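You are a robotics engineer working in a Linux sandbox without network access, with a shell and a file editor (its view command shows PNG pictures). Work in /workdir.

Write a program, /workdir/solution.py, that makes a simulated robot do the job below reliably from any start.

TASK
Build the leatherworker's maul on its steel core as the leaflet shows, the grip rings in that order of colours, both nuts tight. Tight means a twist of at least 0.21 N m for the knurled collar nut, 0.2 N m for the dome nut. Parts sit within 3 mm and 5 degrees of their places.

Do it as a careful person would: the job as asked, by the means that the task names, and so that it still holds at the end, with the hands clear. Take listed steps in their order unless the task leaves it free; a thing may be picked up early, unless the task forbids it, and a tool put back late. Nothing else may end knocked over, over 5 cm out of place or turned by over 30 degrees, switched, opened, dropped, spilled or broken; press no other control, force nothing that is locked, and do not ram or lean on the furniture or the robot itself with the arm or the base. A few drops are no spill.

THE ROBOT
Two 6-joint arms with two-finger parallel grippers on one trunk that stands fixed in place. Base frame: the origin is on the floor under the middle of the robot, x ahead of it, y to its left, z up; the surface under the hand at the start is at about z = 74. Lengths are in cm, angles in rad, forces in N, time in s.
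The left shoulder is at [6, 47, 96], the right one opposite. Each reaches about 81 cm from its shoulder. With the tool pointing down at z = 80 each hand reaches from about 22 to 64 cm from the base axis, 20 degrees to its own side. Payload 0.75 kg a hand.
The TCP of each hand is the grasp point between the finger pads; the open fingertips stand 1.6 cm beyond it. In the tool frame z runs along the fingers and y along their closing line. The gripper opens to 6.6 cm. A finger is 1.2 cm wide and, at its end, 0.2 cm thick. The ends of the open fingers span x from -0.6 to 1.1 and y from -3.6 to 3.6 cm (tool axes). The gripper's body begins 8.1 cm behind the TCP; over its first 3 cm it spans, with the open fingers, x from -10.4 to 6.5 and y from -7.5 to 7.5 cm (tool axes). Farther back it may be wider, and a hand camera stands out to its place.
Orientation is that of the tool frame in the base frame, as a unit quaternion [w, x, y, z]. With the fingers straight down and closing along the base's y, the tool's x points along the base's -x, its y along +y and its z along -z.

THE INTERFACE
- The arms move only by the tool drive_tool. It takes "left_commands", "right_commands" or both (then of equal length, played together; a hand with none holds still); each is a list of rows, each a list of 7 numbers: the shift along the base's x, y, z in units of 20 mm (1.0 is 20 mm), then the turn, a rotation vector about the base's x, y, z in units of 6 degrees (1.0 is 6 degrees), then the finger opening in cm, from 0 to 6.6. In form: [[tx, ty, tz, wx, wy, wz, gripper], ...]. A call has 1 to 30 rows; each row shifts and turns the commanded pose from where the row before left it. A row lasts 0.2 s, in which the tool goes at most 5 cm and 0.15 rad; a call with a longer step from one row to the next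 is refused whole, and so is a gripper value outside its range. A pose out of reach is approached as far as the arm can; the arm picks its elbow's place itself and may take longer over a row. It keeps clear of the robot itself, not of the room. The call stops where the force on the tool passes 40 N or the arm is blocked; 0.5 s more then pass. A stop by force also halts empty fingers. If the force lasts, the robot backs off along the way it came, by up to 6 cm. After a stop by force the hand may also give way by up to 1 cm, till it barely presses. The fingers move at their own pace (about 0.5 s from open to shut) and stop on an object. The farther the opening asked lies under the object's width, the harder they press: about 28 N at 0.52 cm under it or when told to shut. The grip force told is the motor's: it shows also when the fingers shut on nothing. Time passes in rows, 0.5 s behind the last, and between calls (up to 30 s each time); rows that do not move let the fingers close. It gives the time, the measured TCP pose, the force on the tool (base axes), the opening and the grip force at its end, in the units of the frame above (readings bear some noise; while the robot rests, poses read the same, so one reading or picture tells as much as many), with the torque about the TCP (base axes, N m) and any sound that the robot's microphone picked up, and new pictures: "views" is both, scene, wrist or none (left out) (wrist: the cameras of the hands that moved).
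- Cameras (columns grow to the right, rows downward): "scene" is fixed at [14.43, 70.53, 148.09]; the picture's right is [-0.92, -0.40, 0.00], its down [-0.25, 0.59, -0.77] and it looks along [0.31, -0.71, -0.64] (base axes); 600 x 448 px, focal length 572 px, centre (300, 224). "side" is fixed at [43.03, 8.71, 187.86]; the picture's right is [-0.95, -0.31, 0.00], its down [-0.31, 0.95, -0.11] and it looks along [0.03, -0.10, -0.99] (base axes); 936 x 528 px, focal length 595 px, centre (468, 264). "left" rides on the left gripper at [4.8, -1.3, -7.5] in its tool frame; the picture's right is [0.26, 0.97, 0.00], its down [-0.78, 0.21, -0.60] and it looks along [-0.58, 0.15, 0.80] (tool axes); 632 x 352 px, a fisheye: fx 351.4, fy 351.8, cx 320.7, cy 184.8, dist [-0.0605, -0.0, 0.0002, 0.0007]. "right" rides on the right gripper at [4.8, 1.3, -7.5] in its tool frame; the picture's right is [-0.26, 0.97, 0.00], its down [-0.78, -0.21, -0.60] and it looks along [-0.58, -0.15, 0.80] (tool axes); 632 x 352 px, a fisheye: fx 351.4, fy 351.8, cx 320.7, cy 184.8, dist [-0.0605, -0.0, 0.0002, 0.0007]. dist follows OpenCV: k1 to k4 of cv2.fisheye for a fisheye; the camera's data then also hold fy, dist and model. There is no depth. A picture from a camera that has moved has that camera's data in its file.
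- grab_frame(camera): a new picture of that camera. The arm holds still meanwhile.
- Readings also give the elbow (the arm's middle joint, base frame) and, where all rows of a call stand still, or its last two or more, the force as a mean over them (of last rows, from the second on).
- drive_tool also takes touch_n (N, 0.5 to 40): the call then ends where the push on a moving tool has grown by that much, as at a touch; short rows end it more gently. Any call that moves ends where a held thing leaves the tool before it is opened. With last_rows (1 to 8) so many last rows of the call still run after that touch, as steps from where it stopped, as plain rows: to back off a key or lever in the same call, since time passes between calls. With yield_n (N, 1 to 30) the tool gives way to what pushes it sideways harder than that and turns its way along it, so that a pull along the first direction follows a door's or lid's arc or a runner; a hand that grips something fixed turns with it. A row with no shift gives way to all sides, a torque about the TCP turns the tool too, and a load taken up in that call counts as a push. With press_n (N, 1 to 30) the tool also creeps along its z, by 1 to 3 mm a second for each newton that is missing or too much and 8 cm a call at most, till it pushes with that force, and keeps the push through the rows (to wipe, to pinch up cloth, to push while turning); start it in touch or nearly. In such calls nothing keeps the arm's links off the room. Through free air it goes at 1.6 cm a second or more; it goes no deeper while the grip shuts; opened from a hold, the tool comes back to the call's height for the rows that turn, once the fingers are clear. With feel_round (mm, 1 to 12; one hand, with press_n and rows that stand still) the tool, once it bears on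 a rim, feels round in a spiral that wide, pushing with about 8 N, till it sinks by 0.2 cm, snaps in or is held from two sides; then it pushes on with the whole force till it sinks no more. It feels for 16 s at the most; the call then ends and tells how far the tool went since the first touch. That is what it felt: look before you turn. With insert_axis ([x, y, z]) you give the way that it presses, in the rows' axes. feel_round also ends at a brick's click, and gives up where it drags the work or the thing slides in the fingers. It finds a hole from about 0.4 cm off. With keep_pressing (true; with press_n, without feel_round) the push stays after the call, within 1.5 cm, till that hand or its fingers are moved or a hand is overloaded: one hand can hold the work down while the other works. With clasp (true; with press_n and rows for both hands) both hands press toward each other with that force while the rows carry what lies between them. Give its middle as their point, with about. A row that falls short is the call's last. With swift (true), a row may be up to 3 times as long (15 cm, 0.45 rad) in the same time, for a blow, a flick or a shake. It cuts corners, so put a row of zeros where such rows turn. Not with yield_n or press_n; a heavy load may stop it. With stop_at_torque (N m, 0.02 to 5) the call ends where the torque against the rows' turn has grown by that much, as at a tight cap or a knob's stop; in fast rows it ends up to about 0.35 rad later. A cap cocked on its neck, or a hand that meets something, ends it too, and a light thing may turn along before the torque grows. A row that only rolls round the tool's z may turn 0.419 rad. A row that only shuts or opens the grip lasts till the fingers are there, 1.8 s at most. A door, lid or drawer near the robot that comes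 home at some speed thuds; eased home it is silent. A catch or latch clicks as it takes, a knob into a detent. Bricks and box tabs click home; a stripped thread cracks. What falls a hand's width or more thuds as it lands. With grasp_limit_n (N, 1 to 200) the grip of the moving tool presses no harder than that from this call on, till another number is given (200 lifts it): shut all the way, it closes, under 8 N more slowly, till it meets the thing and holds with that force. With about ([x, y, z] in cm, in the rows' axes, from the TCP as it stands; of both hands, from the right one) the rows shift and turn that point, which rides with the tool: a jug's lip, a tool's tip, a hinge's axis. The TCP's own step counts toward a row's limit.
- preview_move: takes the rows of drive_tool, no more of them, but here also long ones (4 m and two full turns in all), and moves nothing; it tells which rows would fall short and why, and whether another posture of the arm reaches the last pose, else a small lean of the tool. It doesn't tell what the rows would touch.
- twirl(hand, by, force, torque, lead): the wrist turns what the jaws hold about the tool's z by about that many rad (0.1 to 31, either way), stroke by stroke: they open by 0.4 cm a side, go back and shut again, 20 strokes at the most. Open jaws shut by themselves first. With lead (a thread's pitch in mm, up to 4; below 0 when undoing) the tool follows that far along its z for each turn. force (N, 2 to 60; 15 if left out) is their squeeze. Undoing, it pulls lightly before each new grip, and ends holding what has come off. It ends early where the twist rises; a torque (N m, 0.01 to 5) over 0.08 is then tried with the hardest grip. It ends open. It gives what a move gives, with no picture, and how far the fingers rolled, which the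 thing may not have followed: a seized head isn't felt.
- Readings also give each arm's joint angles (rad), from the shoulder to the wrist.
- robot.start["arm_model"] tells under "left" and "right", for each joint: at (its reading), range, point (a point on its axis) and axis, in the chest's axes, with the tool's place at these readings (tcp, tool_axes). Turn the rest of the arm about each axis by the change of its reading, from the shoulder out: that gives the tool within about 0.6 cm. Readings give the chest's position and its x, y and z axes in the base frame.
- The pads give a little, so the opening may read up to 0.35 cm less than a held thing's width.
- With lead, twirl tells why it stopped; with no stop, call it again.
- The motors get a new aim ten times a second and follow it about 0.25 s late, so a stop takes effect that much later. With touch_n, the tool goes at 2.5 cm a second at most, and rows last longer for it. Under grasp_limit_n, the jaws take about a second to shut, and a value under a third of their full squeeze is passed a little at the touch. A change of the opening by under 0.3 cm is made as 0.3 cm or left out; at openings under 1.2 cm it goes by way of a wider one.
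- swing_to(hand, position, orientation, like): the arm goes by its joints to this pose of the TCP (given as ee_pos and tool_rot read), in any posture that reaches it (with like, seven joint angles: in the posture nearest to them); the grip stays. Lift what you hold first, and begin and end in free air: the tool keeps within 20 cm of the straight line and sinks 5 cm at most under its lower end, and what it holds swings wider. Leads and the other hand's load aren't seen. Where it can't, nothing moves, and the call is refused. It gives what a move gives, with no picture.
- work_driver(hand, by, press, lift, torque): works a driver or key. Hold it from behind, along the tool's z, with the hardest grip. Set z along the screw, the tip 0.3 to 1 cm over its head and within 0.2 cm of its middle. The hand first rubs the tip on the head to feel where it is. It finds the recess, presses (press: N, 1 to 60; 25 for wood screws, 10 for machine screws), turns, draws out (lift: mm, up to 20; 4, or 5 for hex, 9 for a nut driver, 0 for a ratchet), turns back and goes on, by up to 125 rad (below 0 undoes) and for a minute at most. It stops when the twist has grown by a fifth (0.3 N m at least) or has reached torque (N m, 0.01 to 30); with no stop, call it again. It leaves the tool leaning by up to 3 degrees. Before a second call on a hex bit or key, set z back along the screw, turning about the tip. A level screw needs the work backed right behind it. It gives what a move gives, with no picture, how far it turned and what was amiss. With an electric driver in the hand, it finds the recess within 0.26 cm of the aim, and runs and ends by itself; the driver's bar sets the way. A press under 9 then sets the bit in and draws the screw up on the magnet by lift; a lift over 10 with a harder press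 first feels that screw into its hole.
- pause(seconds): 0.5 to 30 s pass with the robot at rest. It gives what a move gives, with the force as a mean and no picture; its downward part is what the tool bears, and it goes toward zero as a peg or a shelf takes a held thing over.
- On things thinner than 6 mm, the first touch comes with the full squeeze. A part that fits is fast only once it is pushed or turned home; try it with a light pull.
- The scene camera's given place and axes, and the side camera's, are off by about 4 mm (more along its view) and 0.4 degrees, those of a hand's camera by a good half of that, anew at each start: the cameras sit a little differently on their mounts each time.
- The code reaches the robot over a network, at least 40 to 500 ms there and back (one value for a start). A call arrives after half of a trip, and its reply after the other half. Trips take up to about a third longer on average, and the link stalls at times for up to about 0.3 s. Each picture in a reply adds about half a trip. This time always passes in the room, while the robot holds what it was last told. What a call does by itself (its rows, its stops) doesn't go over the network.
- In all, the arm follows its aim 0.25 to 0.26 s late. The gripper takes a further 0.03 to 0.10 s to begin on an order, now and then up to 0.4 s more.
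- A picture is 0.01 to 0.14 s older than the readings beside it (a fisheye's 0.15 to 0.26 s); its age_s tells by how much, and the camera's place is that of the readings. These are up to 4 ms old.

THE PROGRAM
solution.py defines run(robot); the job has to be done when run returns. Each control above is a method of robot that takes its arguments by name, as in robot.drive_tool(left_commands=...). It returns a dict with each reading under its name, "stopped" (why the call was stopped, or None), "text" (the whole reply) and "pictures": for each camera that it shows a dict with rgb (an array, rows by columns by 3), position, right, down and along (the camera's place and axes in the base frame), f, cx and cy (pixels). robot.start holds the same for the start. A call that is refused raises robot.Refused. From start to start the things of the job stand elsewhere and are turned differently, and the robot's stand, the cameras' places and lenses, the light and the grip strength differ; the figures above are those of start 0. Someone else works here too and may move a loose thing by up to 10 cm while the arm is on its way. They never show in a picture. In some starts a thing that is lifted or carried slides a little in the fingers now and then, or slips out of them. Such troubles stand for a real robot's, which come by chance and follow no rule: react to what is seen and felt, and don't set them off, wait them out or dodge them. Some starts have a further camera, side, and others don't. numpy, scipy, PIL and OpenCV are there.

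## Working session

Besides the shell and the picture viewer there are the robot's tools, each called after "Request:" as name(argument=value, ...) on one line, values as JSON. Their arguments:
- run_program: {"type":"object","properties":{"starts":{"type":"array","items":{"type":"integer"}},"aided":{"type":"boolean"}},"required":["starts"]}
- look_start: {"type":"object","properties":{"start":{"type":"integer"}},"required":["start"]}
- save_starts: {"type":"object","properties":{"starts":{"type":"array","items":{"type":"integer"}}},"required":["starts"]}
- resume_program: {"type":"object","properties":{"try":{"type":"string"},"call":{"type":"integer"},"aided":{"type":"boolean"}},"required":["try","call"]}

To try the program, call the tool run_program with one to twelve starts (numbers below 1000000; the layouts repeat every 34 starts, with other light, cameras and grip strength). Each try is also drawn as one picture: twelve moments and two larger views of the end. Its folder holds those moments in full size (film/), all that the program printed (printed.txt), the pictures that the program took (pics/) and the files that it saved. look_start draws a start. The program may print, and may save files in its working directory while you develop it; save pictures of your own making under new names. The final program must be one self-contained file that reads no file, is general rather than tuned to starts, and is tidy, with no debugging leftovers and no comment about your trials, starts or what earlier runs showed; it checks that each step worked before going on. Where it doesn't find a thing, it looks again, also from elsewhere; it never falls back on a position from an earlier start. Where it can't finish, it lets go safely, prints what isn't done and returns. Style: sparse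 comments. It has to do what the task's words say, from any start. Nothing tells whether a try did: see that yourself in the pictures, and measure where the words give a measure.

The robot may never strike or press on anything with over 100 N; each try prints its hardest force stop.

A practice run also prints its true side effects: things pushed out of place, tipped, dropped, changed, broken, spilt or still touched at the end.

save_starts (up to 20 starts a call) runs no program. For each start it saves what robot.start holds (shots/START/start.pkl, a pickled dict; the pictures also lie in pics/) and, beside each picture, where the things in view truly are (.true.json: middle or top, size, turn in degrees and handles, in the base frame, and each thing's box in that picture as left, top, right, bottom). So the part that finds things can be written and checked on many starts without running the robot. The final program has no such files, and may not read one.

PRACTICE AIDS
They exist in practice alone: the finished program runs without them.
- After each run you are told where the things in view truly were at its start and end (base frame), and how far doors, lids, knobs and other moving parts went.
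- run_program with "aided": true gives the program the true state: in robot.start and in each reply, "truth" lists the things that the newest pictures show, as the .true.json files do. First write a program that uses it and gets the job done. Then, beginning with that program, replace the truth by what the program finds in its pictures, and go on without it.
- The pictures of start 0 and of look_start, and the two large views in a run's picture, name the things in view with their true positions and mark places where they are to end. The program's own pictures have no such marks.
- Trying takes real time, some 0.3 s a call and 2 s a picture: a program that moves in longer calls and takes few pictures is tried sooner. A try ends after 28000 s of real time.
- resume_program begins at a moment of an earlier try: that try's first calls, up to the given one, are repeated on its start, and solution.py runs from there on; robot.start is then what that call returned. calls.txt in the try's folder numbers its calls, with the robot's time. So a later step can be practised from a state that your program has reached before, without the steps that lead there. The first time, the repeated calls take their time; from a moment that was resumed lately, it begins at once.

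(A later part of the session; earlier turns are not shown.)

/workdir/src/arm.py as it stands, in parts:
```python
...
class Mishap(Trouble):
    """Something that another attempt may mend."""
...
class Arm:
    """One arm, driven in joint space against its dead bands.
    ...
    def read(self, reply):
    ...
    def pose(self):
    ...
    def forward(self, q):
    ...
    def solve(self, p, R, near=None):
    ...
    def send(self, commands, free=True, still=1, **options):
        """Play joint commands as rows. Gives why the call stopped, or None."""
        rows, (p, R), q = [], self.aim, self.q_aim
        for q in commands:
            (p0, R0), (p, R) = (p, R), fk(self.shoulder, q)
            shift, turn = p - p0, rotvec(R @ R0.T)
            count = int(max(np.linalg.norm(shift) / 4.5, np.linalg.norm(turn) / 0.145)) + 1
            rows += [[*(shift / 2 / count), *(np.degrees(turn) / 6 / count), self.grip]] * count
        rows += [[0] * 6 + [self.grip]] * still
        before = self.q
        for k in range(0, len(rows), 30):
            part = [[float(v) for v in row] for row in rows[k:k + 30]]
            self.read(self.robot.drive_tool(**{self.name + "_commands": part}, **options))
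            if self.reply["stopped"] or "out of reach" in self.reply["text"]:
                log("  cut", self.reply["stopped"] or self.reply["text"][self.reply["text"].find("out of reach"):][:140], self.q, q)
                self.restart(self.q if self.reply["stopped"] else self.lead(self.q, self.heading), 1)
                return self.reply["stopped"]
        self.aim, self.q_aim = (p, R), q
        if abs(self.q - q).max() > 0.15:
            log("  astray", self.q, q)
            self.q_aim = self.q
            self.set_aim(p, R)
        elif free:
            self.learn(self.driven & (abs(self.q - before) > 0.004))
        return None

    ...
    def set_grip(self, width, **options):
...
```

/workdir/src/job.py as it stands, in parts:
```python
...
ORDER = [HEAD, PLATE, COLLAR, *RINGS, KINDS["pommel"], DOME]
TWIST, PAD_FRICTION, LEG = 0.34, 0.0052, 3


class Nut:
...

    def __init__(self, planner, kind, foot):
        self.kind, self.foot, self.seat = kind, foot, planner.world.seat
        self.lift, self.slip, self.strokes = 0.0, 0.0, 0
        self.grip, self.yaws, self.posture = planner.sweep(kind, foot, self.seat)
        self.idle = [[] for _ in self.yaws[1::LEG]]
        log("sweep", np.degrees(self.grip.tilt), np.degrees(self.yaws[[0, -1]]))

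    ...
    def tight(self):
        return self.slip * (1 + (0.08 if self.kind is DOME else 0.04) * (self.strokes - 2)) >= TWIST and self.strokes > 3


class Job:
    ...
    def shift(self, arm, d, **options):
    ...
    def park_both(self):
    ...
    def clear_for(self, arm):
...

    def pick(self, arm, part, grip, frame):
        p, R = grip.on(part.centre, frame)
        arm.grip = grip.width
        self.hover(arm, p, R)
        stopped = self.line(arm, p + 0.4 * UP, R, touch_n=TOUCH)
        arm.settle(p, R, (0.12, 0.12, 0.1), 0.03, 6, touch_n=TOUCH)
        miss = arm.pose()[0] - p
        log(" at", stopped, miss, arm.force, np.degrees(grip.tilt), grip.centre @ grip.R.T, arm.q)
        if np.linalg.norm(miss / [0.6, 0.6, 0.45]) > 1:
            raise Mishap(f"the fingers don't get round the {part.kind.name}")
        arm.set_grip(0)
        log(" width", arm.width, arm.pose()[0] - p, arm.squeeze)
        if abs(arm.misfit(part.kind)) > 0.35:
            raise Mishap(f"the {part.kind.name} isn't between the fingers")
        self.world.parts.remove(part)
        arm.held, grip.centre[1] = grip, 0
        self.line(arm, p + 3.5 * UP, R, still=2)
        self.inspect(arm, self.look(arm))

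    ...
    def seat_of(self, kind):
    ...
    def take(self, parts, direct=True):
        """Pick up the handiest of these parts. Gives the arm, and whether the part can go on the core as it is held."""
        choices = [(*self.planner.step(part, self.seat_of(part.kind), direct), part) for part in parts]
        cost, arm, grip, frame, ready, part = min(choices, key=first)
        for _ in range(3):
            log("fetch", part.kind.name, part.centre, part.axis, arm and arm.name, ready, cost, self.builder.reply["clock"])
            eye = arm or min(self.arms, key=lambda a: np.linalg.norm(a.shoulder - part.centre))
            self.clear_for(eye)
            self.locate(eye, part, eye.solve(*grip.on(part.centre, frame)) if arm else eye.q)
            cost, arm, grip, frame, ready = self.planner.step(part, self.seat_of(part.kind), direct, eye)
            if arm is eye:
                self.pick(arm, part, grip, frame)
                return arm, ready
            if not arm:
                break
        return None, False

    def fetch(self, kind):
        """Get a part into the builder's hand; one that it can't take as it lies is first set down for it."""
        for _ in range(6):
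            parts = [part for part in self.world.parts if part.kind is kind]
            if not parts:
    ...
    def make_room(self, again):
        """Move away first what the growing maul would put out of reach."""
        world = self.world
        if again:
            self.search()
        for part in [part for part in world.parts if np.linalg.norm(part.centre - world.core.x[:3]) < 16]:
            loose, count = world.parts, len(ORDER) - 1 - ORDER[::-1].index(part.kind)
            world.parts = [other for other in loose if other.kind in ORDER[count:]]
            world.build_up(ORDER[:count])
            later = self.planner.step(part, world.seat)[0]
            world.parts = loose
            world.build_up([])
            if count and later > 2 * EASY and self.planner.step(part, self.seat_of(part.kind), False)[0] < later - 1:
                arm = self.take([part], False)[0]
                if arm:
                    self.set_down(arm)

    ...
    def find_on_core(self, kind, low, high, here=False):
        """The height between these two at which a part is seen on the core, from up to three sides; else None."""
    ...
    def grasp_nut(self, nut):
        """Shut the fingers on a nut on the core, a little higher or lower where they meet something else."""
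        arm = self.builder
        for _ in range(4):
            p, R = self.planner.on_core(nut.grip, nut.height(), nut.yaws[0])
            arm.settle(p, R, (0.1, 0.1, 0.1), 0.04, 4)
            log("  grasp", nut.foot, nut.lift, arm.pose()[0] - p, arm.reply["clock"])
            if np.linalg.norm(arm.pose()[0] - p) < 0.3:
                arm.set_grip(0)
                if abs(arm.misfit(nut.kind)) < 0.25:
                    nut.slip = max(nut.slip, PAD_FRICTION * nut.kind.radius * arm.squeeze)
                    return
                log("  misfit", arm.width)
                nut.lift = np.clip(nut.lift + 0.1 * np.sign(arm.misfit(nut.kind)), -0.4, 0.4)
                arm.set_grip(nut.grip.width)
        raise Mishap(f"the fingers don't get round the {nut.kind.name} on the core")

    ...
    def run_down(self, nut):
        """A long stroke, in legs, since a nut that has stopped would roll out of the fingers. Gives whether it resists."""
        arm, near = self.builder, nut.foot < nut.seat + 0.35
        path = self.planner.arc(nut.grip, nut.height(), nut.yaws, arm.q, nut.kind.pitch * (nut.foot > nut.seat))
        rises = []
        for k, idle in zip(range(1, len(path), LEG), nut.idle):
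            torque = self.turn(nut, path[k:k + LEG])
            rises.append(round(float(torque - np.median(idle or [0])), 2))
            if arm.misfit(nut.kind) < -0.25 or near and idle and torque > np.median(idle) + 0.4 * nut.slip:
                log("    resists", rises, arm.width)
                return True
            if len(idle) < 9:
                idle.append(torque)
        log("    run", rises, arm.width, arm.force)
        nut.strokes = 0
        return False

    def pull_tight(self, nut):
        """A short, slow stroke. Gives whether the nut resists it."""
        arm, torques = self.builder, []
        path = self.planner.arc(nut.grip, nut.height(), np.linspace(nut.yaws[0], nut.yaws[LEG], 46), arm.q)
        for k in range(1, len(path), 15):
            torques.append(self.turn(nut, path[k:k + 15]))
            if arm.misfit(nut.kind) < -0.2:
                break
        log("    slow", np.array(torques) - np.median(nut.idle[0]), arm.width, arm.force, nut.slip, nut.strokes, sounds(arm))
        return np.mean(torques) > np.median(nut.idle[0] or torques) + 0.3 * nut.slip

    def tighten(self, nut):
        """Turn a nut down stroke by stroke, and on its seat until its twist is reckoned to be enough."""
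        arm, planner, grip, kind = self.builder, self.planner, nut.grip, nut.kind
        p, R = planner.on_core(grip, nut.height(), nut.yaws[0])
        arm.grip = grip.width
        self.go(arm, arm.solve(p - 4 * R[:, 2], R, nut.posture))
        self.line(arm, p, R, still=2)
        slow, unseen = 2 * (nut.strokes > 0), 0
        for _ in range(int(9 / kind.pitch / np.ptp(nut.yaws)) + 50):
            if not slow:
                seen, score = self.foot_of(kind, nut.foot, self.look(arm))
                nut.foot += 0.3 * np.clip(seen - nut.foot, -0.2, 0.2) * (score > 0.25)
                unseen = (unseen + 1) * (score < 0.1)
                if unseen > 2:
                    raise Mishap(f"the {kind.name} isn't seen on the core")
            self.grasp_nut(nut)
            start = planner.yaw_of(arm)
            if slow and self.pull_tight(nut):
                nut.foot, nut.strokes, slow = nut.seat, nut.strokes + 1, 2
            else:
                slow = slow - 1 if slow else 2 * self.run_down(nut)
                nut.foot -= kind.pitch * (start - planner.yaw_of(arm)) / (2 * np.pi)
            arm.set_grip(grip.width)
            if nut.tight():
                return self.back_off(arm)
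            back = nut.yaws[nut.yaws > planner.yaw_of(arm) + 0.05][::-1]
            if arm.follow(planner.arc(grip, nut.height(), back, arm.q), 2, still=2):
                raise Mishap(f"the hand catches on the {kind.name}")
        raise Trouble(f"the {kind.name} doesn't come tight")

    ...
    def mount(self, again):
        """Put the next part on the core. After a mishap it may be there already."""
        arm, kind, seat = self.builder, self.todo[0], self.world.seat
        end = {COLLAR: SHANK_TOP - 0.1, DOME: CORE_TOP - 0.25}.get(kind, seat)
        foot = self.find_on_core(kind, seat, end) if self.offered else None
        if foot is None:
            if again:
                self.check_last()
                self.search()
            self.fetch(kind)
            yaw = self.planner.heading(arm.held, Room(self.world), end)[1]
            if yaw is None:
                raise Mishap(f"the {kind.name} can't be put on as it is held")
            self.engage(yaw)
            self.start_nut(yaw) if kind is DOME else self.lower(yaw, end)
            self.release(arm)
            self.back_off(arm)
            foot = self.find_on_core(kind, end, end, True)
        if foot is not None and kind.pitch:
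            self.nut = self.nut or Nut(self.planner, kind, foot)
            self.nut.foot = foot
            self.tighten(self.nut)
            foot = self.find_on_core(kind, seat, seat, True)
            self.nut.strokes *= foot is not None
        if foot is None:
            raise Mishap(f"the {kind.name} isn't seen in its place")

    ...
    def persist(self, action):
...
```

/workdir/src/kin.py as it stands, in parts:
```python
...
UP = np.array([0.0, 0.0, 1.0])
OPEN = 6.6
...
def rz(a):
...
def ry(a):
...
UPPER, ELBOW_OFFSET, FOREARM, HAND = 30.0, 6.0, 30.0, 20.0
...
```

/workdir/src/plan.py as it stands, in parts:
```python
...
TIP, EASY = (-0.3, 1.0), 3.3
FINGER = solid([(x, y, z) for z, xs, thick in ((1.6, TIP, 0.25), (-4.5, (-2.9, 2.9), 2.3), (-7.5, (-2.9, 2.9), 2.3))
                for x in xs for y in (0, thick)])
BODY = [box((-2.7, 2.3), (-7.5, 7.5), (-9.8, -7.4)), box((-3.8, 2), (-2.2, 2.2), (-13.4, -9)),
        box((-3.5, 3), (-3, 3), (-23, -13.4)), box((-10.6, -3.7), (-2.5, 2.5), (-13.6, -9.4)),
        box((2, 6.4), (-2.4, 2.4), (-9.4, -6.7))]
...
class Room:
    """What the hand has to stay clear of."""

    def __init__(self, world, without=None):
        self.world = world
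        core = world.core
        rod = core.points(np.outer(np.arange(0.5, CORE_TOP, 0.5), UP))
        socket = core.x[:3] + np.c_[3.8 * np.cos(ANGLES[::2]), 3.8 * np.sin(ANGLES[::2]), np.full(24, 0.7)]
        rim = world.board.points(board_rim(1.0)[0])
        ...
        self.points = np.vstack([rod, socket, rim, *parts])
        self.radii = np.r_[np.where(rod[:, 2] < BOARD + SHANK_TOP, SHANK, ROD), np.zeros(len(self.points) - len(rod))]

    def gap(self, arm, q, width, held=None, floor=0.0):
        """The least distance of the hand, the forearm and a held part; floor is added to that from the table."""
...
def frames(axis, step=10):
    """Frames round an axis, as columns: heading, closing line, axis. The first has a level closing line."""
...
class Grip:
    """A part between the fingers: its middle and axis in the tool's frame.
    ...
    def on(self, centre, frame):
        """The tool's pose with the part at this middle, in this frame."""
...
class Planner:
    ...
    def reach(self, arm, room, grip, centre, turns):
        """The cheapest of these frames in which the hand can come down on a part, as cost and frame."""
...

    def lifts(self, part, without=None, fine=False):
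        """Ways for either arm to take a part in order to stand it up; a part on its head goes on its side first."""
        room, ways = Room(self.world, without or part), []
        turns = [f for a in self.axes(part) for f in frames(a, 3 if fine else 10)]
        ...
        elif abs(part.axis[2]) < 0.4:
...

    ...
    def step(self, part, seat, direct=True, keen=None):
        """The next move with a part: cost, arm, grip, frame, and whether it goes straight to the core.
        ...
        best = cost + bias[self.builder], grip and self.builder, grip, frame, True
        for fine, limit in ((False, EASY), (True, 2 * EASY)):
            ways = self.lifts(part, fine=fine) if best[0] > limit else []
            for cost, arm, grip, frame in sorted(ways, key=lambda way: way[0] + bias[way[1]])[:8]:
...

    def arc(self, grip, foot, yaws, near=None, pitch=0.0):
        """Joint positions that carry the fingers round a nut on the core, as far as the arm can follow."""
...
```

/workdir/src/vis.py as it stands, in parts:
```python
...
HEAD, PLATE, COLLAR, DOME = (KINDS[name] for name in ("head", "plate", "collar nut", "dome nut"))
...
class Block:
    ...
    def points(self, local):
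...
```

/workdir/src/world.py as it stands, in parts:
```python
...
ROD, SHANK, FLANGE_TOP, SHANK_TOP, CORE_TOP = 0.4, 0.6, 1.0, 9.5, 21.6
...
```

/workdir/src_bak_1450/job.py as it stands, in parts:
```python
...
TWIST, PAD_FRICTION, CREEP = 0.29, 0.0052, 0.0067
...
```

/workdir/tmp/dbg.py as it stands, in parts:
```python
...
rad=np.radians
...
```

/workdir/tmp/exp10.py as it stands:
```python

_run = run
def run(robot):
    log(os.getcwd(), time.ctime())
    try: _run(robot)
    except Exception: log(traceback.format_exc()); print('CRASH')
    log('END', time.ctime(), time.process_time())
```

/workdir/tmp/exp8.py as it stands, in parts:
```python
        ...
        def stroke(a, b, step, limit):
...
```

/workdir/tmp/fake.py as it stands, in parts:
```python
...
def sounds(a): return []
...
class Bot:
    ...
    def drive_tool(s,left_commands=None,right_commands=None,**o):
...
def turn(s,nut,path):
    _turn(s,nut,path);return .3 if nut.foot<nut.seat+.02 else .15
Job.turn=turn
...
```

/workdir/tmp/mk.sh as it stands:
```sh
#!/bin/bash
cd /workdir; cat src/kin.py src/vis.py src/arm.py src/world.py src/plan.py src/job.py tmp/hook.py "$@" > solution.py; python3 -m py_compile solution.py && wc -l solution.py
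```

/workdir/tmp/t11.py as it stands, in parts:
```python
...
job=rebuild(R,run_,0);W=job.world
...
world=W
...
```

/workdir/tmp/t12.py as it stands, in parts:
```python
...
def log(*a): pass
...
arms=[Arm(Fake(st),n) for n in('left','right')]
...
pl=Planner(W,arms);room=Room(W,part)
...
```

```bash
cd /workdir && for s in 89 90 95 91 94; do echo "=== $s"; grep -v '^   \[\|  stock' runs/023_start$s/log.txt | grep -v "File \|^    raise\|^    self\.\|Traceback\|~~" | grep -B7 "Mishap: .*\(left the\|between\)" | cut -c1-230; done; grep -v '^   \[\|  stock' runs/023_start77/log.txt | grep -v "File \|^    raise\|^    self\.\|Traceback\|~~" | grep -A14 "get round the red" | cut -c1-200
```

```text
=== 89
identify dome nut right [ 60.31 -19.32  76.25] [-0.  0.  1.] [0.57 0.61] [([-0.0, 0.0, 1.0], 0.59)]
locate dome nut right [ 0. -0.  0.] 0.63 [1.]
 at None [-0.13 -0.03 -0.09] [-0.1 -2.4  9.9] 30.0 [-0.07  0.   -1.  ] [ 0.42  0.86  1.3   0.39  0.55 -0.83]
 width 2.48 [-0.24  0.23 -0.09] 24.9
      T [ 60.19 -19.25  80.59] [('nut', [59.8, -19.6, 79.7], 1, -89.0), ('head', [50.8, -13.6, 79.5], 0, -73.0)]
 held [-0.08 -0.    0.27] [ 0.19 -0.7  -0.11] 0.42 [0.71] 2.48 9 0
  cut stopped in row 10 (right hand): the held thing left the tool; the commanded pose is now the measured one [ 0.48  0.54  1.02  0.26  1.19 -0.75] [ 0.54  0.44  1.14  0.34  1.19 -0.94]
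<run_path>.Mishap: the right arm was stopped: stopped in row 10 (right hand): the held thing left the tool; the commanded pose is now the measured one
--
identify dome nut right [ 59.99 -19.54  76.25] [0. 0. 1.] [0.57 0.6 ] [([0.0, 0.0, 1.0], 0.59)]
locate dome nut right [ 0.06  0.07 -0.  ] 0.63 [1.]
 at None [-0.1   0.01 -0.04] [ 0.4 -1.   4.5] 30.0 [-0.07  0.   -1.  ] [ 0.41  0.85  1.32  0.4   0.55 -0.84]
 width 2.52 [-0.18  0.1  -0.08] 25.0
      T [ 59.96 -19.74  80.52] [('nut', [59.5, -20.1, 79.6], 0, -82.0), ('head', [50.8, -13.6, 79.5], 0, -73.0)]
 held [0.02 0.   0.13] [ 0.06 -0.21 -0.04] 0.39 [0.73] 2.52 9 0
  cut stopped in row 11 (right hand): the held thing left the tool; the commanded pose is now the measured one [ 0.5   0.5   1.1   0.32  1.19 -0.86] [ 0.53  0.43  1.16  0.35  1.18 -0.95]
<run_path>.Mishap: the right arm was stopped: stopped in row 11 (right hand): the held thing left the tool; the commanded pose is now the measured one
=== 90
 put [33.    4.57 77.3 ] None [-0.06  0.16  0.01] [-1.1 -0.4 -0.4]
fetch head [32.94  4.73 77.3 ] [0. 0. 1.] right True 1.65 95.5
      T [ 30.9  -10.36  87.45] [('plate', [38.7, -5.8, 75.5], 30, 118.0), ('ring', [41.2, -13.2, 75.7], 0, -29.0)]
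locate head right [-0.09  0.    0.  ] 0.51 [1.]
  swing [ 1.03  0.48  1.92  0.32 -0.12 -0.43] [ 1.03  0.48  1.92  0.29 -0.14 -0.39] None
 at None [ 0.01 -0.1  -0.04] [-1.7 -3.7  3.7] 60.0 [ 0.89  0.   -1.97] [ 1.12  0.71  1.86  0.11 -0.48 -0.04]
 width 0.0 [-0.03 -0.11 -0.11] 22.8
<run_path>.Mishap: the head isn't between the fingers
=== 95
 held [-0.05 -0.03  0.03] [ 0.44 -0.04 -0.12] 0.48 [0.69] 3.25 45 -0.5
 put [33.    4.47 74.55] None [-0.01 -0.01  0.01] [-0.6  0.1  1.3]
fetch beige ring [32.99  4.46 74.55] [0. 0. 1.] right True 0.6 1274.8
      T [30.91  1.13 80.16] [('ring', [32.5, 4.5, 74.5], 0, -94.0), ('head', [51.0, -3.5, 79.5], 180, -91.0)]
locate beige ring right [-0.29  0.11  0.  ] 0.47 [1.]
 at None [-0.01 -0.1  -0.04] [ 0.2 -0.5  1.5] 30.0 [-0.07  0.   -1.56] [ 1.11  0.79  1.5  -0.09  0.34  0.15]
 width 0.0 [-0.04 -0.11 -0.07] 20.6
<run_path>.Mishap: the beige ring isn't between the fingers
=== 91
=== 94
identify beige ring left [43.03 20.35 75.47] [-0.5  -0.01  0.86] [0.43 0.47] [([-0.6, -0.0, 0.8], 0.42), ([-0.5, -0.0, 0.9], 0.45)]
  swing [-0.86  0.45  1.99 -0.69 -0.11 -0.18] [-0.86  0.45  1.99 -0.7  -0.12 -0.17] None
 at None [-0.06  0.07 -0.09] [ 0.6 -1.7  1.3] 30.0 [-0.07  0.   -1.56] [-0.96  0.68  2.14 -1.13 -0.9   0.29]
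 width 3.25 [-0.06  0.08 -0.1 ] 32.8
      T [42.21 20.36 80.39] [('ring', [43.2, 20.2, 79.0], 36, -67.0), ('ring', [53.2, 29.1, 75.7], 0, -75.0)]
 held [0.03 0.11 0.02] [-0.27 -5.15  0.16] 0.41 [0.86] 3.25 9 0
  swing [-0.98  0.56  1.87 -0.43  0.03  0.33] [-0.98  0.56  1.85 -0.45  0.13  0.42] stopped (left hand): the held thing left the tool; the commanded pose is now the measured one
<run_path>.Mishap: the left arm was stopped: stopped (left hand): the held thing left the tool; the commanded pose is now the measured one
<run_path>.Mishap: the fingers don't get round the red ring

      T [23.93 40.06 99.73] [('tin', [47.5, 54.6, 74.8], 0, -85.0), ('ring', [46.7, 22.2, 75.7], 0, 163.0)]
      T [ 40.13  41.89 101.08] [('tin', [47.5, 54.6, 74.8], 0, -85.0), ('duster', [59.5, 38.6, 75.9], None, None)]
      T [ 51.93  39.91 101.24] [('duster', [59.5, 38.6, 75.9], None, None), ('tin', [47.5, 54.6, 74.8], 0, -85.0)]
      T [ 37.89  22.09 102.11] [('ring', [46.7, 22.2, 75.7], 0, 163.0), ('ring', [46.6, 16.5, 75.7], 0, 163.0)]
      T [ 32.78   6.81 101.06] [('ring', [46.6, 16.5, 75.7], 0, 163.0), ('ring', [46.7, 22.2, 75.7], 0, 163.0)]
      T [24.04 17.84 97.87] [('ring', [46.6, 16.5, 75.7], 0, 163.0), ('ring', [46.7, 22.2, 75.7], 0, 163.0)]
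      T [30.02 13.91 92.11] [('ring', [46.6, 16.5, 75.7], 0, 163.0), ('ring', [46.7, 22.2, 75.7], 0, 163.0)]
      T [30.92 32.94 89.85] [('ring', [46.7, 22.2, 75.7], 0, 163.0), ('ring', [46.6, 16.5, 75.7], 0, 163.0)]
      T [ 23.91 -40.04  99.9 ] [('ring', [43.4, -25.4, 75.4], 42, 87.0), ('nut', [51.6, -31.3, 76.2], 0, -146.0)]
      T [ 40.27 -42.15 101.13] [('nut', [51.6, -31.3, 76.2], 0, -146.0), ('ring', [43.4, -25.4, 75.4], 42, 87.0)]
      T [ 52.03 -40.03 101.09] [('nut', [51.6, -31.3, 76.2], 0, -146.0), ('ring', [64.7, -41.2, 75.7], 0, 120.0)]
      T [ 38.07 -21.92 101.99] [('core', [56.0, -13.5, 86.0], 0, -90.0), ('ring', [43.4, -25.4, 75.4], 42, 87.0)]
      T [ 33.11  -7.11 101.1 ] [('core', [56.0, -13.5, 86.0], 0, -90.0), ('ring', [43.4, -17.9, 75.4], 40, -178.0)]
```

```bash
cd /workdir && cp -r src src_bak_1910 && python3 - <<'EOF'
import re
def sub(path, old, new, count=1):
    s=open(path).read(); assert s.count(old)>=1,(path,old); assert count!=1 or s.count(old)==1,(path,old,s.count(old)); open(path,'w').write(s.replace(old,new))
sub('src/arm.py','''        rows += [[0] * 6 + [self.grip]] * still
        before = self.q
        for k in range(0, len(rows), 30):
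            part = [[float(v) for v in row] for row in rows[k:k + 30]]
            self.read(self.robot.drive_tool(**{self.name + "_commands": part}, **options))
''','''        rows, before = np.reshape(rows + [[0.0] * 6 + [self.grip]] * still, (-1, 7)), self.q
        # The robot rounds each shift to 0.1 mm; carry the remainders over, so that short rows add up.
        rows[:, :3] = np.diff(np.round(2 * np.cumsum(rows[:, :3], 0), 2) / 2, axis=0, prepend=0)
        for k in range(0, len(rows), 30):
            self.read(self.robot.drive_tool(**{self.name + "_commands": rows[k:k + 30].tolist()}, **options))
''')
sub('src/plan.py','''    def arc(self, grip''','''    def shove(self, part, seat):
        """For a part that no hand can take: how the back of an opening finger can push it to where one can.

        Gives the arm, the grip that has the part beside the fingers, its frame and the part's new place; or None.
        """
        room, kind, start, ways = Room(self.world, part), part.kind, part.centre, []
        for arm, side, width in product(self.arms, (1, -1), (0.6, 2.0) if abs(part.axis[2]) > 0.97 else ()):
            grips = [Grip(kind, tilt, depth, side) for tilt in np.radians(np.arange(0, 56, 2.5)) for depth in (0, -0.3)]
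            for grip in grips:
                grip.centre[1] = side * (width / 2 + kind.radius + 0.8)
            cost, frame, grip = min(((*self.reach(arm, room, g, start, frames(UP, 3)), g) for g in grips), key=first)
            if frame is not None:
                grip.width, part.centre = width, start + side * ((OPEN - width) / 2 - 0.4) * frame[:, 1]
                if np.linalg.norm(room.points - part.centre, axis=1).min() > kind.radius + 0.5:
                    ways.append((cost + self.step(part, seat, False)[0], arm, grip, frame, part.centre))
        part.centre = start
        return min((way for way in ways if way[0] < np.inf), key=first, default=(None,))[1:]

    def arc(self, grip''')
sub('src/job.py','''    def pick(self, arm, part, grip, frame):
        p, R = grip.on(part.centre, frame)
''','''    def descend(self, arm, part, grip, frame):
        """Bring the fingers down by a part. Gives the tool's pose."""
        p, R = grip.on(part.centre, frame)
''')
sub('src/job.py','''            raise Mishap(f"the fingers don't get round the {part.kind.name}")
        arm.set_grip(0)
''','''            raise Mishap(f"the fingers don't get down to the {part.kind.name}")
        return p, R

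    def shove(self, part, arm, grip, frame, place):
        self.clear_for(arm)
        self.descend(arm, part, grip, frame)
        arm.set_grip(OPEN)
        part.centre = place
        self.shift(arm, 3.5 * UP)

    def pick(self, arm, part, grip, frame):
        p, R = self.descend(arm, part, grip, frame)
        arm.set_grip(0)
''')
sub('src/job.py','''            if not arm:
                break
        return None, False
''','''            if not arm:
                way = self.planner.shove(part, self.seat_of(part.kind))
                log("shove", way[:1] and (way[0].name, np.degrees(way[1].tilt), way[1].centre, way[3]))
                if not way:
                    break
                self.shove(part, *way)
        return None, False
''')
sub('src/job.py','''        for _ in range(3):
            log("fetch"''','''        for _ in range(4):
            log("fetch"''')
sub('src/job.py','''            if count and later > 2 * EASY and self.planner.step(part, self.seat_of(part.kind), False)[0] < later - 1:
''','''            if count and later > 2 * EASY and self.planner.step(part, self.seat_of(part.kind), False)[0] <= later - 1:
''')
EOF
cat > tmp/t13.py <<'EOF'
exec(open('/workdir/tmp/t12.py').read().split('for arm in arms:\n  for tilt')[0])
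for dx,dy in ((0,0),(0.2,0.2),(-.2,-.2),(.2,-.2),(-.2,.2),(.5,.4),(-.4,-.3)):
    c0=part.centre.copy();part.centre=c0+[dx,dy,0]
    t=time.time();w=pl.shove(part,20.6)
    if w:
        arm,g,f,pc=w;q=arm.solve(*g.on(part.centre,f))
        print(dx,dy,'%.0fs'%(time.time()-t),arm.name,np.degrees(g.tilt),g.width,g.centre@g.R.T,pc-part.centre,q,'gap %.2f'%room.gap(arm,q,OPEN,floor=.75),end=' ')
        part.centre=pc;c,a,g,f,r=pl.step(part,20.6,False);q=a.solve(*g.on(pc,f));print('then %.1f'%c,a.name,np.degrees(g.tilt),g.centre@g.R.T,q,'gap %.2f'%room.gap(a,q,g.width,floor=.75))
    else: print(dx,dy,'none',time.time()-t)
    part.centre=c0
EOF
python3 tmp/t13.py
```

```text
[ 6. 47. 96.] [ 0.01  0.01 -0.   -0.02  0.02  0.04  0.13 -0.09  0.12 -0.16  0.02  0.17 -0.    0.    0.  ] [ 0.24 -0.01 -0.31]
[  6. -47.  96.] [-0.02  0.   -0.01  0.06 -0.02 -0.02 -0.65 -0.16 -0.14 -0.26  0.11  0.02 -0.    0.01  0.  ] [ 0.12 -0.14 -0.09]
0 0 none 5.682785749435425
0.2 0.2 none 3.0354888439178467
-0.2 -0.2 none 5.669767141342163
0.2 -0.2 none 5.398648023605347
-0.2 0.2 none 3.1027281284332275
0.5 0.4 none 2.9235546588897705
-0.4 -0.3 none 3.2502870559692383
```

```bash
cd /workdir && cat > tmp/t14.py <<'EOF'
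exec(open('/workdir/tmp/t12.py').read().split('for arm in arms:\n  for tilt')[0])
arm=arms[1];c0=part.centre.copy()
def best(centre,offs,width=OPEN):
    res=[]
    for tilt in np.arange(35,58,2.5):
      for depth in (0,-.3,-.6):
       for off in offs:
        g=Grip(DOME,rad(tilt),depth,1);g.centre[1]=off
        for f in frames(UP,2)[:45]:
            p,R=g.on(centre,f);q=arm.solve(p,R)
            if q is None: continue
            over=arm.solve(p+3.5*UP,R,q)
            if over is None: continue
            res.append((round(min(room.gap(arm,k,width,floor=.75) for k in(q,over)),2),tilt,depth,off,round(np.degrees(np.arctan2(f[1,0],f[0,0]))),round(q[1],2)))
    return [tuple(float(v) for v in r) for r in sorted(res,reverse=True)[:1]]
for off in (-4.9,-4,-3.1,-2.4,2.4,3.1,4,4.9): print(off,best(c0,[off]))
for d in (-2.6,-1.9,-1.2,1.2,1.9,2.6): print('moved',d,best(c0+d*np.array([-.6,.8,0]),[-1.54,0,1.54]))
for d in ((-1,0),(-2,0),(0,-1),(0,-2),(0,1),(0,2),(1,0)): print('moved',d,best(c0+[*d,0],[-1.54,0,1.54]))
EOF
python3 tmp/t14.py
```

```text
[ 6. 47. 96.] [ 0.01  0.01 -0.   -0.02  0.02  0.04  0.13 -0.09  0.12 -0.16  0.02  0.17 -0.    0.    0.  ] [ 0.24 -0.01 -0.31]
[  6. -47.  96.] [-0.02  0.   -0.01  0.06 -0.02 -0.02 -0.65 -0.16 -0.14 -0.26  0.11  0.02 -0.    0.01  0.  ] [ 0.12 -0.14 -0.09]
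-4.9 [(-0.07, 47.5, 0.0, -4.9, 38.0, 1.22)]
-4 [(-0.25, 47.5, -0.3, -4.0, 34.0, 1.22)]
-3.1 [(-0.46, 52.5, 0.0, -3.1, 30.0, 1.21)]
-2.4 [(-0.54, 52.5, 0.0, -2.4, 28.0, 1.22)]
2.4 [(-0.09, 47.5, 0.0, 2.4, 36.0, 1.21)]
3.1 [(0.03, 45.0, -0.3, 3.1, 34.0, 1.22)]
4 [(0.11, 45.0, 0.0, 4.0, 28.0, 1.22)]
4.9 [(0.25, 45.0, 0.0, 4.9, 30.0, 1.22)]
moved -2.6 [(0.22, 47.5, 0.0, 1.54, 28.0, 1.21)]
moved -1.9 [(0.1, 47.5, 0.0, 1.54, 32.0, 1.21)]
moved -1.2 [(-0.03, 47.5, 0.0, 1.54, 36.0, 1.22)]
moved 1.2 [(-0.55, 52.5, 0.0, -1.54, 30.0, 1.2)]
moved 1.9 [(-0.36, 47.5, -0.3, -1.54, 32.0, 1.22)]
moved 2.6 [(-0.23, 45.0, -0.6, -1.54, 36.0, 1.21)]
moved (-1, 0) [(-0.44, 45.0, 0.0, 1.54, 44.0, 1.21)]
moved (-2, 0) [(-0.78, 42.5, 0.0, 1.54, 46.0, 1.2)]
moved (0, -1) [(-0.18, 42.5, -0.3, 1.54, 36.0, 1.22)]
moved (0, -2) [(-0.26, 42.5, 0.0, 1.54, 30.0, 1.19)]
moved (0, 1) [(-0.3, 55.0, 0.0, 1.54, 44.0, 1.21)]
moved (0, 2) [(-0.39, 57.5, -0.3, -1.54, 32.0, 1.22)]
moved (1, 0) [(-0.14, 55.0, 0.0, 1.54, 38.0, 1.21)]
```

```bash
cd /workdir && cat > tmp/t15.py <<'EOF'
exec(open('/workdir/tmp/t12.py').read().split('for arm in arms:\n  for tilt')[0])
arm=arms[1];c0=part.centre.copy()
def pieces(q,width):
    p,R=arm.forward(q);local=(room.points-p)@R
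    jaw=np.c_[local[:,0],abs(local[:,1])-width/2,local[:,2]]
    g=[((local@pl_[:,:3].T+pl_[:,3]).max(1)-room.radii).min() for _,pl_ in BODY]+[((jaw@FINGER[1][:,:3].T+FINGER[1][:,3]).max(1)-room.radii).min()]
    wrist=p-HAND*R[:,2];back=-(rz(q[0])@ry(q[1]+q[2]))[:,2];d=room.points[:45]-wrist
    g.append(np.linalg.norm(d-np.outer(np.clip(d@back,0,FOREARM),back),axis=1).min()-4)
    return np.array(g)
print('bar, neck, wrist, motor, camera, finger, forearm')
for off in (1.54,1.8,-1.54,-3.1):
  res=[]
  for tilt in np.arange(40,58,1.25):
    for depth in (0.3,0,-.3,-.6):
        g=Grip(DOME,rad(tilt),depth,1);g.centre[1]=off
        for f in frames(UP,1)[:70]:
            p,R=g.on(c0,f);q=arm.solve(p,R)
            if q is None: continue
            res.append((pieces(q,OPEN).min(),tilt,depth,round(np.degrees(np.arctan2(f[1,0],f[0,0]))),q))
  res.sort(key=lambda r:-r[0])
  for r in res[:12:3]: print(off,'%.2f'%r[0],r[1:4],r[4],pieces(r[4],OPEN))
EOF
python3 tmp/t15.py
```

```text
[ 6. 47. 96.] [ 0.01  0.01 -0.   -0.02  0.02  0.04  0.13 -0.09  0.12 -0.16  0.02  0.17 -0.    0.    0.  ] [ 0.24 -0.01 -0.31]
[  6. -47.  96.] [-0.02  0.   -0.01  0.06 -0.02 -0.02 -0.65 -0.16 -0.14 -0.26  0.11  0.02 -0.    0.01  0.  ] [ 0.12 -0.14 -0.09]
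bar, neck, wrist, motor, camera, finger, forearm
1.54 -0.13 (np.float64(51.25), 0.3, 41) [ 0.61  1.21  0.76  0.26  0.33 -0.36] [-0.13  0.49 -0.09  0.61  0.27  0.86  2.97]
1.54 -0.18 (np.float64(48.75), 0, 41) [ 0.61  1.21  0.72  0.19  0.39 -0.29] [-0.18  0.49 -0.09  0.73  0.27  0.73  2.67]
1.54 -0.26 (np.float64(48.75), 0, 40) [ 0.62  1.21  0.73  0.15  0.39 -0.24] [-0.16  0.32 -0.26  0.75  0.1   0.75  2.57]
1.54 -0.26 (np.float64(45.0), -0.6, 40) [ 0.62  1.21  0.69  0.09  0.49 -0.18] [-0.26  0.32 -0.26  1.04  0.11  0.63  2.21]
1.8 -0.11 (np.float64(51.25), 0.3, 40) [ 0.61  1.21  0.76  0.21  0.32 -0.31] [-0.11  0.58 -0.    0.63  0.35  0.87  2.98]
1.8 -0.15 (np.float64(51.25), 0.3, 42) [ 0.6   1.22  0.74  0.31  0.34 -0.42] [-0.15  0.92  0.34  0.84  0.4   0.84  3.21]
1.8 -0.17 (np.float64(48.75), 0, 39) [ 0.62  1.21  0.73  0.11  0.38 -0.19] [-0.15  0.41 -0.17  0.77  0.19  0.76  2.59]
1.8 -0.21 (np.float64(46.25), -0.3, 39) [ 0.62  1.22  0.69  0.08  0.46 -0.16] [-0.21  0.41 -0.17  0.91  0.19  0.64  2.27]
-1.54 -0.49 (np.float64(57.5), 0.3, 25) [ 0.75  1.21  0.82 -1.13  0.3   1.24] [-0.49 -0.25 -0.38 -0.36 -0.42  0.61  3.89]
-1.54 -0.57 (np.float64(55.0), 0, 25) [ 0.74  1.21  0.8  -0.94  0.33  1.05] [-0.57 -0.25 -0.48 -0.12 -0.43  0.47  3.64]
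-1.54 -0.60 (np.float64(56.25), 0.3, 26) [ 0.74  1.21  0.81 -1.    0.3   1.09] [-0.51 -0.42 -0.48 -0.24 -0.6   0.69  3.56]
-1.54 -0.66 (np.float64(55.0), 0.3, 26) [ 0.74  1.22  0.78 -0.88  0.32  0.97] [-0.39 -0.42 -0.66  0.06 -0.6   0.65  3.29]
-3.1 -0.34 (np.float64(53.75), 0.3, 31) [ 0.74  1.21  0.77 -0.63  0.29  0.68] [-0.25  0.27 -0.34  0.27  0.09  0.88  3.25]
-3.1 -0.37 (np.float64(55.0), 0.3, 31) [ 0.74  1.21  0.8  -0.73  0.26  0.79] [-0.37  0.27 -0.34  0.16  0.04  0.67  3.51]
-3.1 -0.45 (np.float64(52.5), 0, 31) [ 0.74  1.21  0.78 -0.58  0.31  0.63] [-0.45  0.27 -0.35  0.18  0.08  0.57  3.25]
-3.1 -0.45 (np.float64(52.5), 0, 30) [ 0.74  1.21  0.77 -0.62  0.33  0.68] [-0.45  0.44 -0.17  0.33  0.26  0.57  3.32]
```

```bash
cd /workdir && cp src_bak_1910/plan.py src/plan.py && cp src_bak_1910/job.py src/job.py && python3 - <<'EOF'
def sub(path, old, new, count=1):
    s=open(path).read(); assert s.count(old)==1,(path,old,s.count(old)); open(path,'w').write(s.replace(old,new))
sub('src/plan.py','''    """What the hand has to stay clear of."""

    def __init__(self, world, without=None):''','''    """What the hand has to stay clear of. The bare core, which has play in its socket, may be brushed by give."""

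    def __init__(self, world, without=None, give=0.0):''')
sub('src/plan.py','''SHANK, ROD), np.zeros(len''','''SHANK, ROD) - give, np.zeros(len''')
sub('src/plan.py','''    def lifts(self, part, without=None, fine=False):''','''    def lifts(self, part, without=None, fine=False, give=0.0):''')
sub('src/plan.py','''room, ways = Room(self.world, without or part), []''','''room, ways = Room(self.world, without or part, give), []''')
sub('src/plan.py','''        for fine, limit in ((False, EASY), (True, 2 * EASY)):
            ways = self.lifts(part, fine=fine) if best[0] > limit else []''','''        for fine, give, limit in ((False, 0, EASY), (True, 0, 2 * EASY), (True, 0.6, 10 * EASY)):
            ways = self.lifts(part, fine=fine, give=give) if best[0] > limit else []''')
sub('src/job.py','''    def __init__(self, planner, kind, foot):
        self.kind, self.foot, self.seat = kind, foot, planner.world.seat
        self.lift, self.slip, self.strokes = 0.0, 0.0, 0
''','''    def __init__(self, planner, kind, foot):
        self.kind, self.foot, self.seat = kind, foot, planner.world.seat
        self.lift, self.slip, self.felt = 0.0, 0.0, []
''')
sub('src/job.py','''        return self.slip * (1 + (0.08 if self.kind is DOME else 0.04) * (self.strokes - 2)) >= TWIST and self.strokes > 3
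''','''        if len(self.felt) < 7:
            return False
        slip = np.clip(np.median(self.felt) + 0.06, 0.65 * self.slip, self.slip)
        return slip * (1 + CREEP[self.kind] * (len(self.felt) - 2)) >= TWIST or len(self.felt) >= 22
''')
sub('src/job.py','''TWIST, PAD_FRICTION, LEG = 0.34, 0.0052, 3
''','''TWIST, PAD_FRICTION, CREEP, LEG = 0.34, 0.0052, {COLLAR: 0.03, DOME: 0.09}, 3
''')
sub('src/job.py','''        nut.strokes = 0
        return False
''','''        nut.felt = []
        return False
''')
sub('src/job.py','''        """A short, slow stroke. Gives whether the nut resists it."""''','''        """A short, slow stroke. Gives the torque with which the nut resists it."""''')
sub('src/job.py','''nut.slip, nut.strokes, sounds(arm))
        return np.mean(torques) > np.median(nut.idle[0] or torques) + 0.3 * nut.slip
''','''nut.slip, len(nut.felt), sounds(arm), arm.pose()[0] - arm.forward(path[min(k + 14, len(path) - 1)])[0])
        return np.mean(torques) - np.median(nut.idle[0] or torques)
''')
sub('src/job.py','''slow, unseen = 2 * (nut.strokes > 0), 0''','''slow, unseen = 2 * bool(nut.felt), 0''')
sub('src/job.py','''            if slow and self.pull_tight(nut):
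                nut.foot, nut.strokes, slow = nut.seat, nut.strokes + 1, 2
''','''            torque = self.pull_tight(nut) if slow else 0
            if torque > 0.3 * nut.slip:
                nut.foot, slow = nut.seat, 2
                nut.felt.append(torque)
''')
sub('src/job.py','''            foot = self.find_on_core(kind, seat, seat, True)
            self.nut.strokes *= foot is not None
        if foot is None:
''','''            foot = self.find_on_core(kind, seat, seat, True)
        if foot is None:
            self.nut = None
''')
EOF
grep -n "strokes\|self.nut" src/job.py; python3 tmp/t11.py 023_start94
```

```text
11:    """A nut on the core: how the fingers turn it, the torque of its free run leg by leg, and the strokes it has resisted.
39:        self.todo, self.offered, self.nut = list(ORDER), False, None
534:            self.nut = self.nut or Nut(self.planner, kind, foot)
535:            self.nut.foot = foot
536:            self.tighten(self.nut)
539:            self.nut = None
571:            self.offered, self.nut = False, None
brown ring [ 63.74 -13.4   75.75] later 1.3912245002077726 right 45.0 True now 3.6720579989706414 right 40.0
pommel [ 57.78 -24.    75.65] later 0.5904072730985723 right 29.999999999999996 True now 3.323519435349402 right 14.999999999999998
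dome nut [64.47 -3.12 76.25] later inf None None True now 11.460060098508603 right 50.0
collar nut [ 54.55 -16.63  75.9 ] later 1.9649032319818556 right 40.0 True now 3.3228583384661308 right 14.999999999999998
plate [ 47.42 -10.28  75.61] later 2.0869390695683947 right 45.0 True now 3.344034021334198 right 14.999999999999998
```

```bash
cd /workdir && python3 - <<'EOF'
def sub(path, old, new, count=1):
    s=open(path).read(); assert s.count(old)==1,(path,old,s.count(old)); open(path,'w').write(s.replace(old,new))
sub('src/job.py','''            foot = self.find_on_core(kind, seat, seat, True)
        if foot is None:
            self.nut = None
''','''            foot = self.find_on_core(kind, seat, seat, True)
            if foot is None:
                self.nut.felt = []
        if foot is None:
''')
EOF
cat > tmp/exp16.py <<'EOF'
def build(self):
    self.persist(self.make_room)
    self.persist(lambda again: self.park_both())
Job.build = build
_f = Arm.follow
def follow(self, path, *a, **k):
    r = _f(self, path, *a, **k)
    if len(path): log('        f', len(path), r, self.pose()[0], self.q, path[-1], self.force)
    return r
Arm.follow = follow
_n = Arm.nudge
def nudge(self, dq, **k):
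    r = _n(self, dq, **k)
    log('        n', dq * 1000, r, self.pose()[0], self.q, self.q_aim, self.force)
    return r
Arm.nudge = nudge
EOF
tmp/mk.sh tmp/exp10.py tmp/exp16.py; sed -i 's/nut.foot<nut.seat+.02 else .15/nut.foot<nut.seat+.02 else .13/' tmp/fake.py; time python3 tmp/fake.py 26 9 7
```

```text
1956 solution.py
26 left 0 calls 1182 pics 155 clock 2376 cpu 28
9 left 0 calls 933 pics 153 clock 2050 cpu 50
7 left 0 calls 937 pics 143 clock 1992 cpu 53
real	2m11.592s
user	2m11.510s
sys	0m0.192s
```

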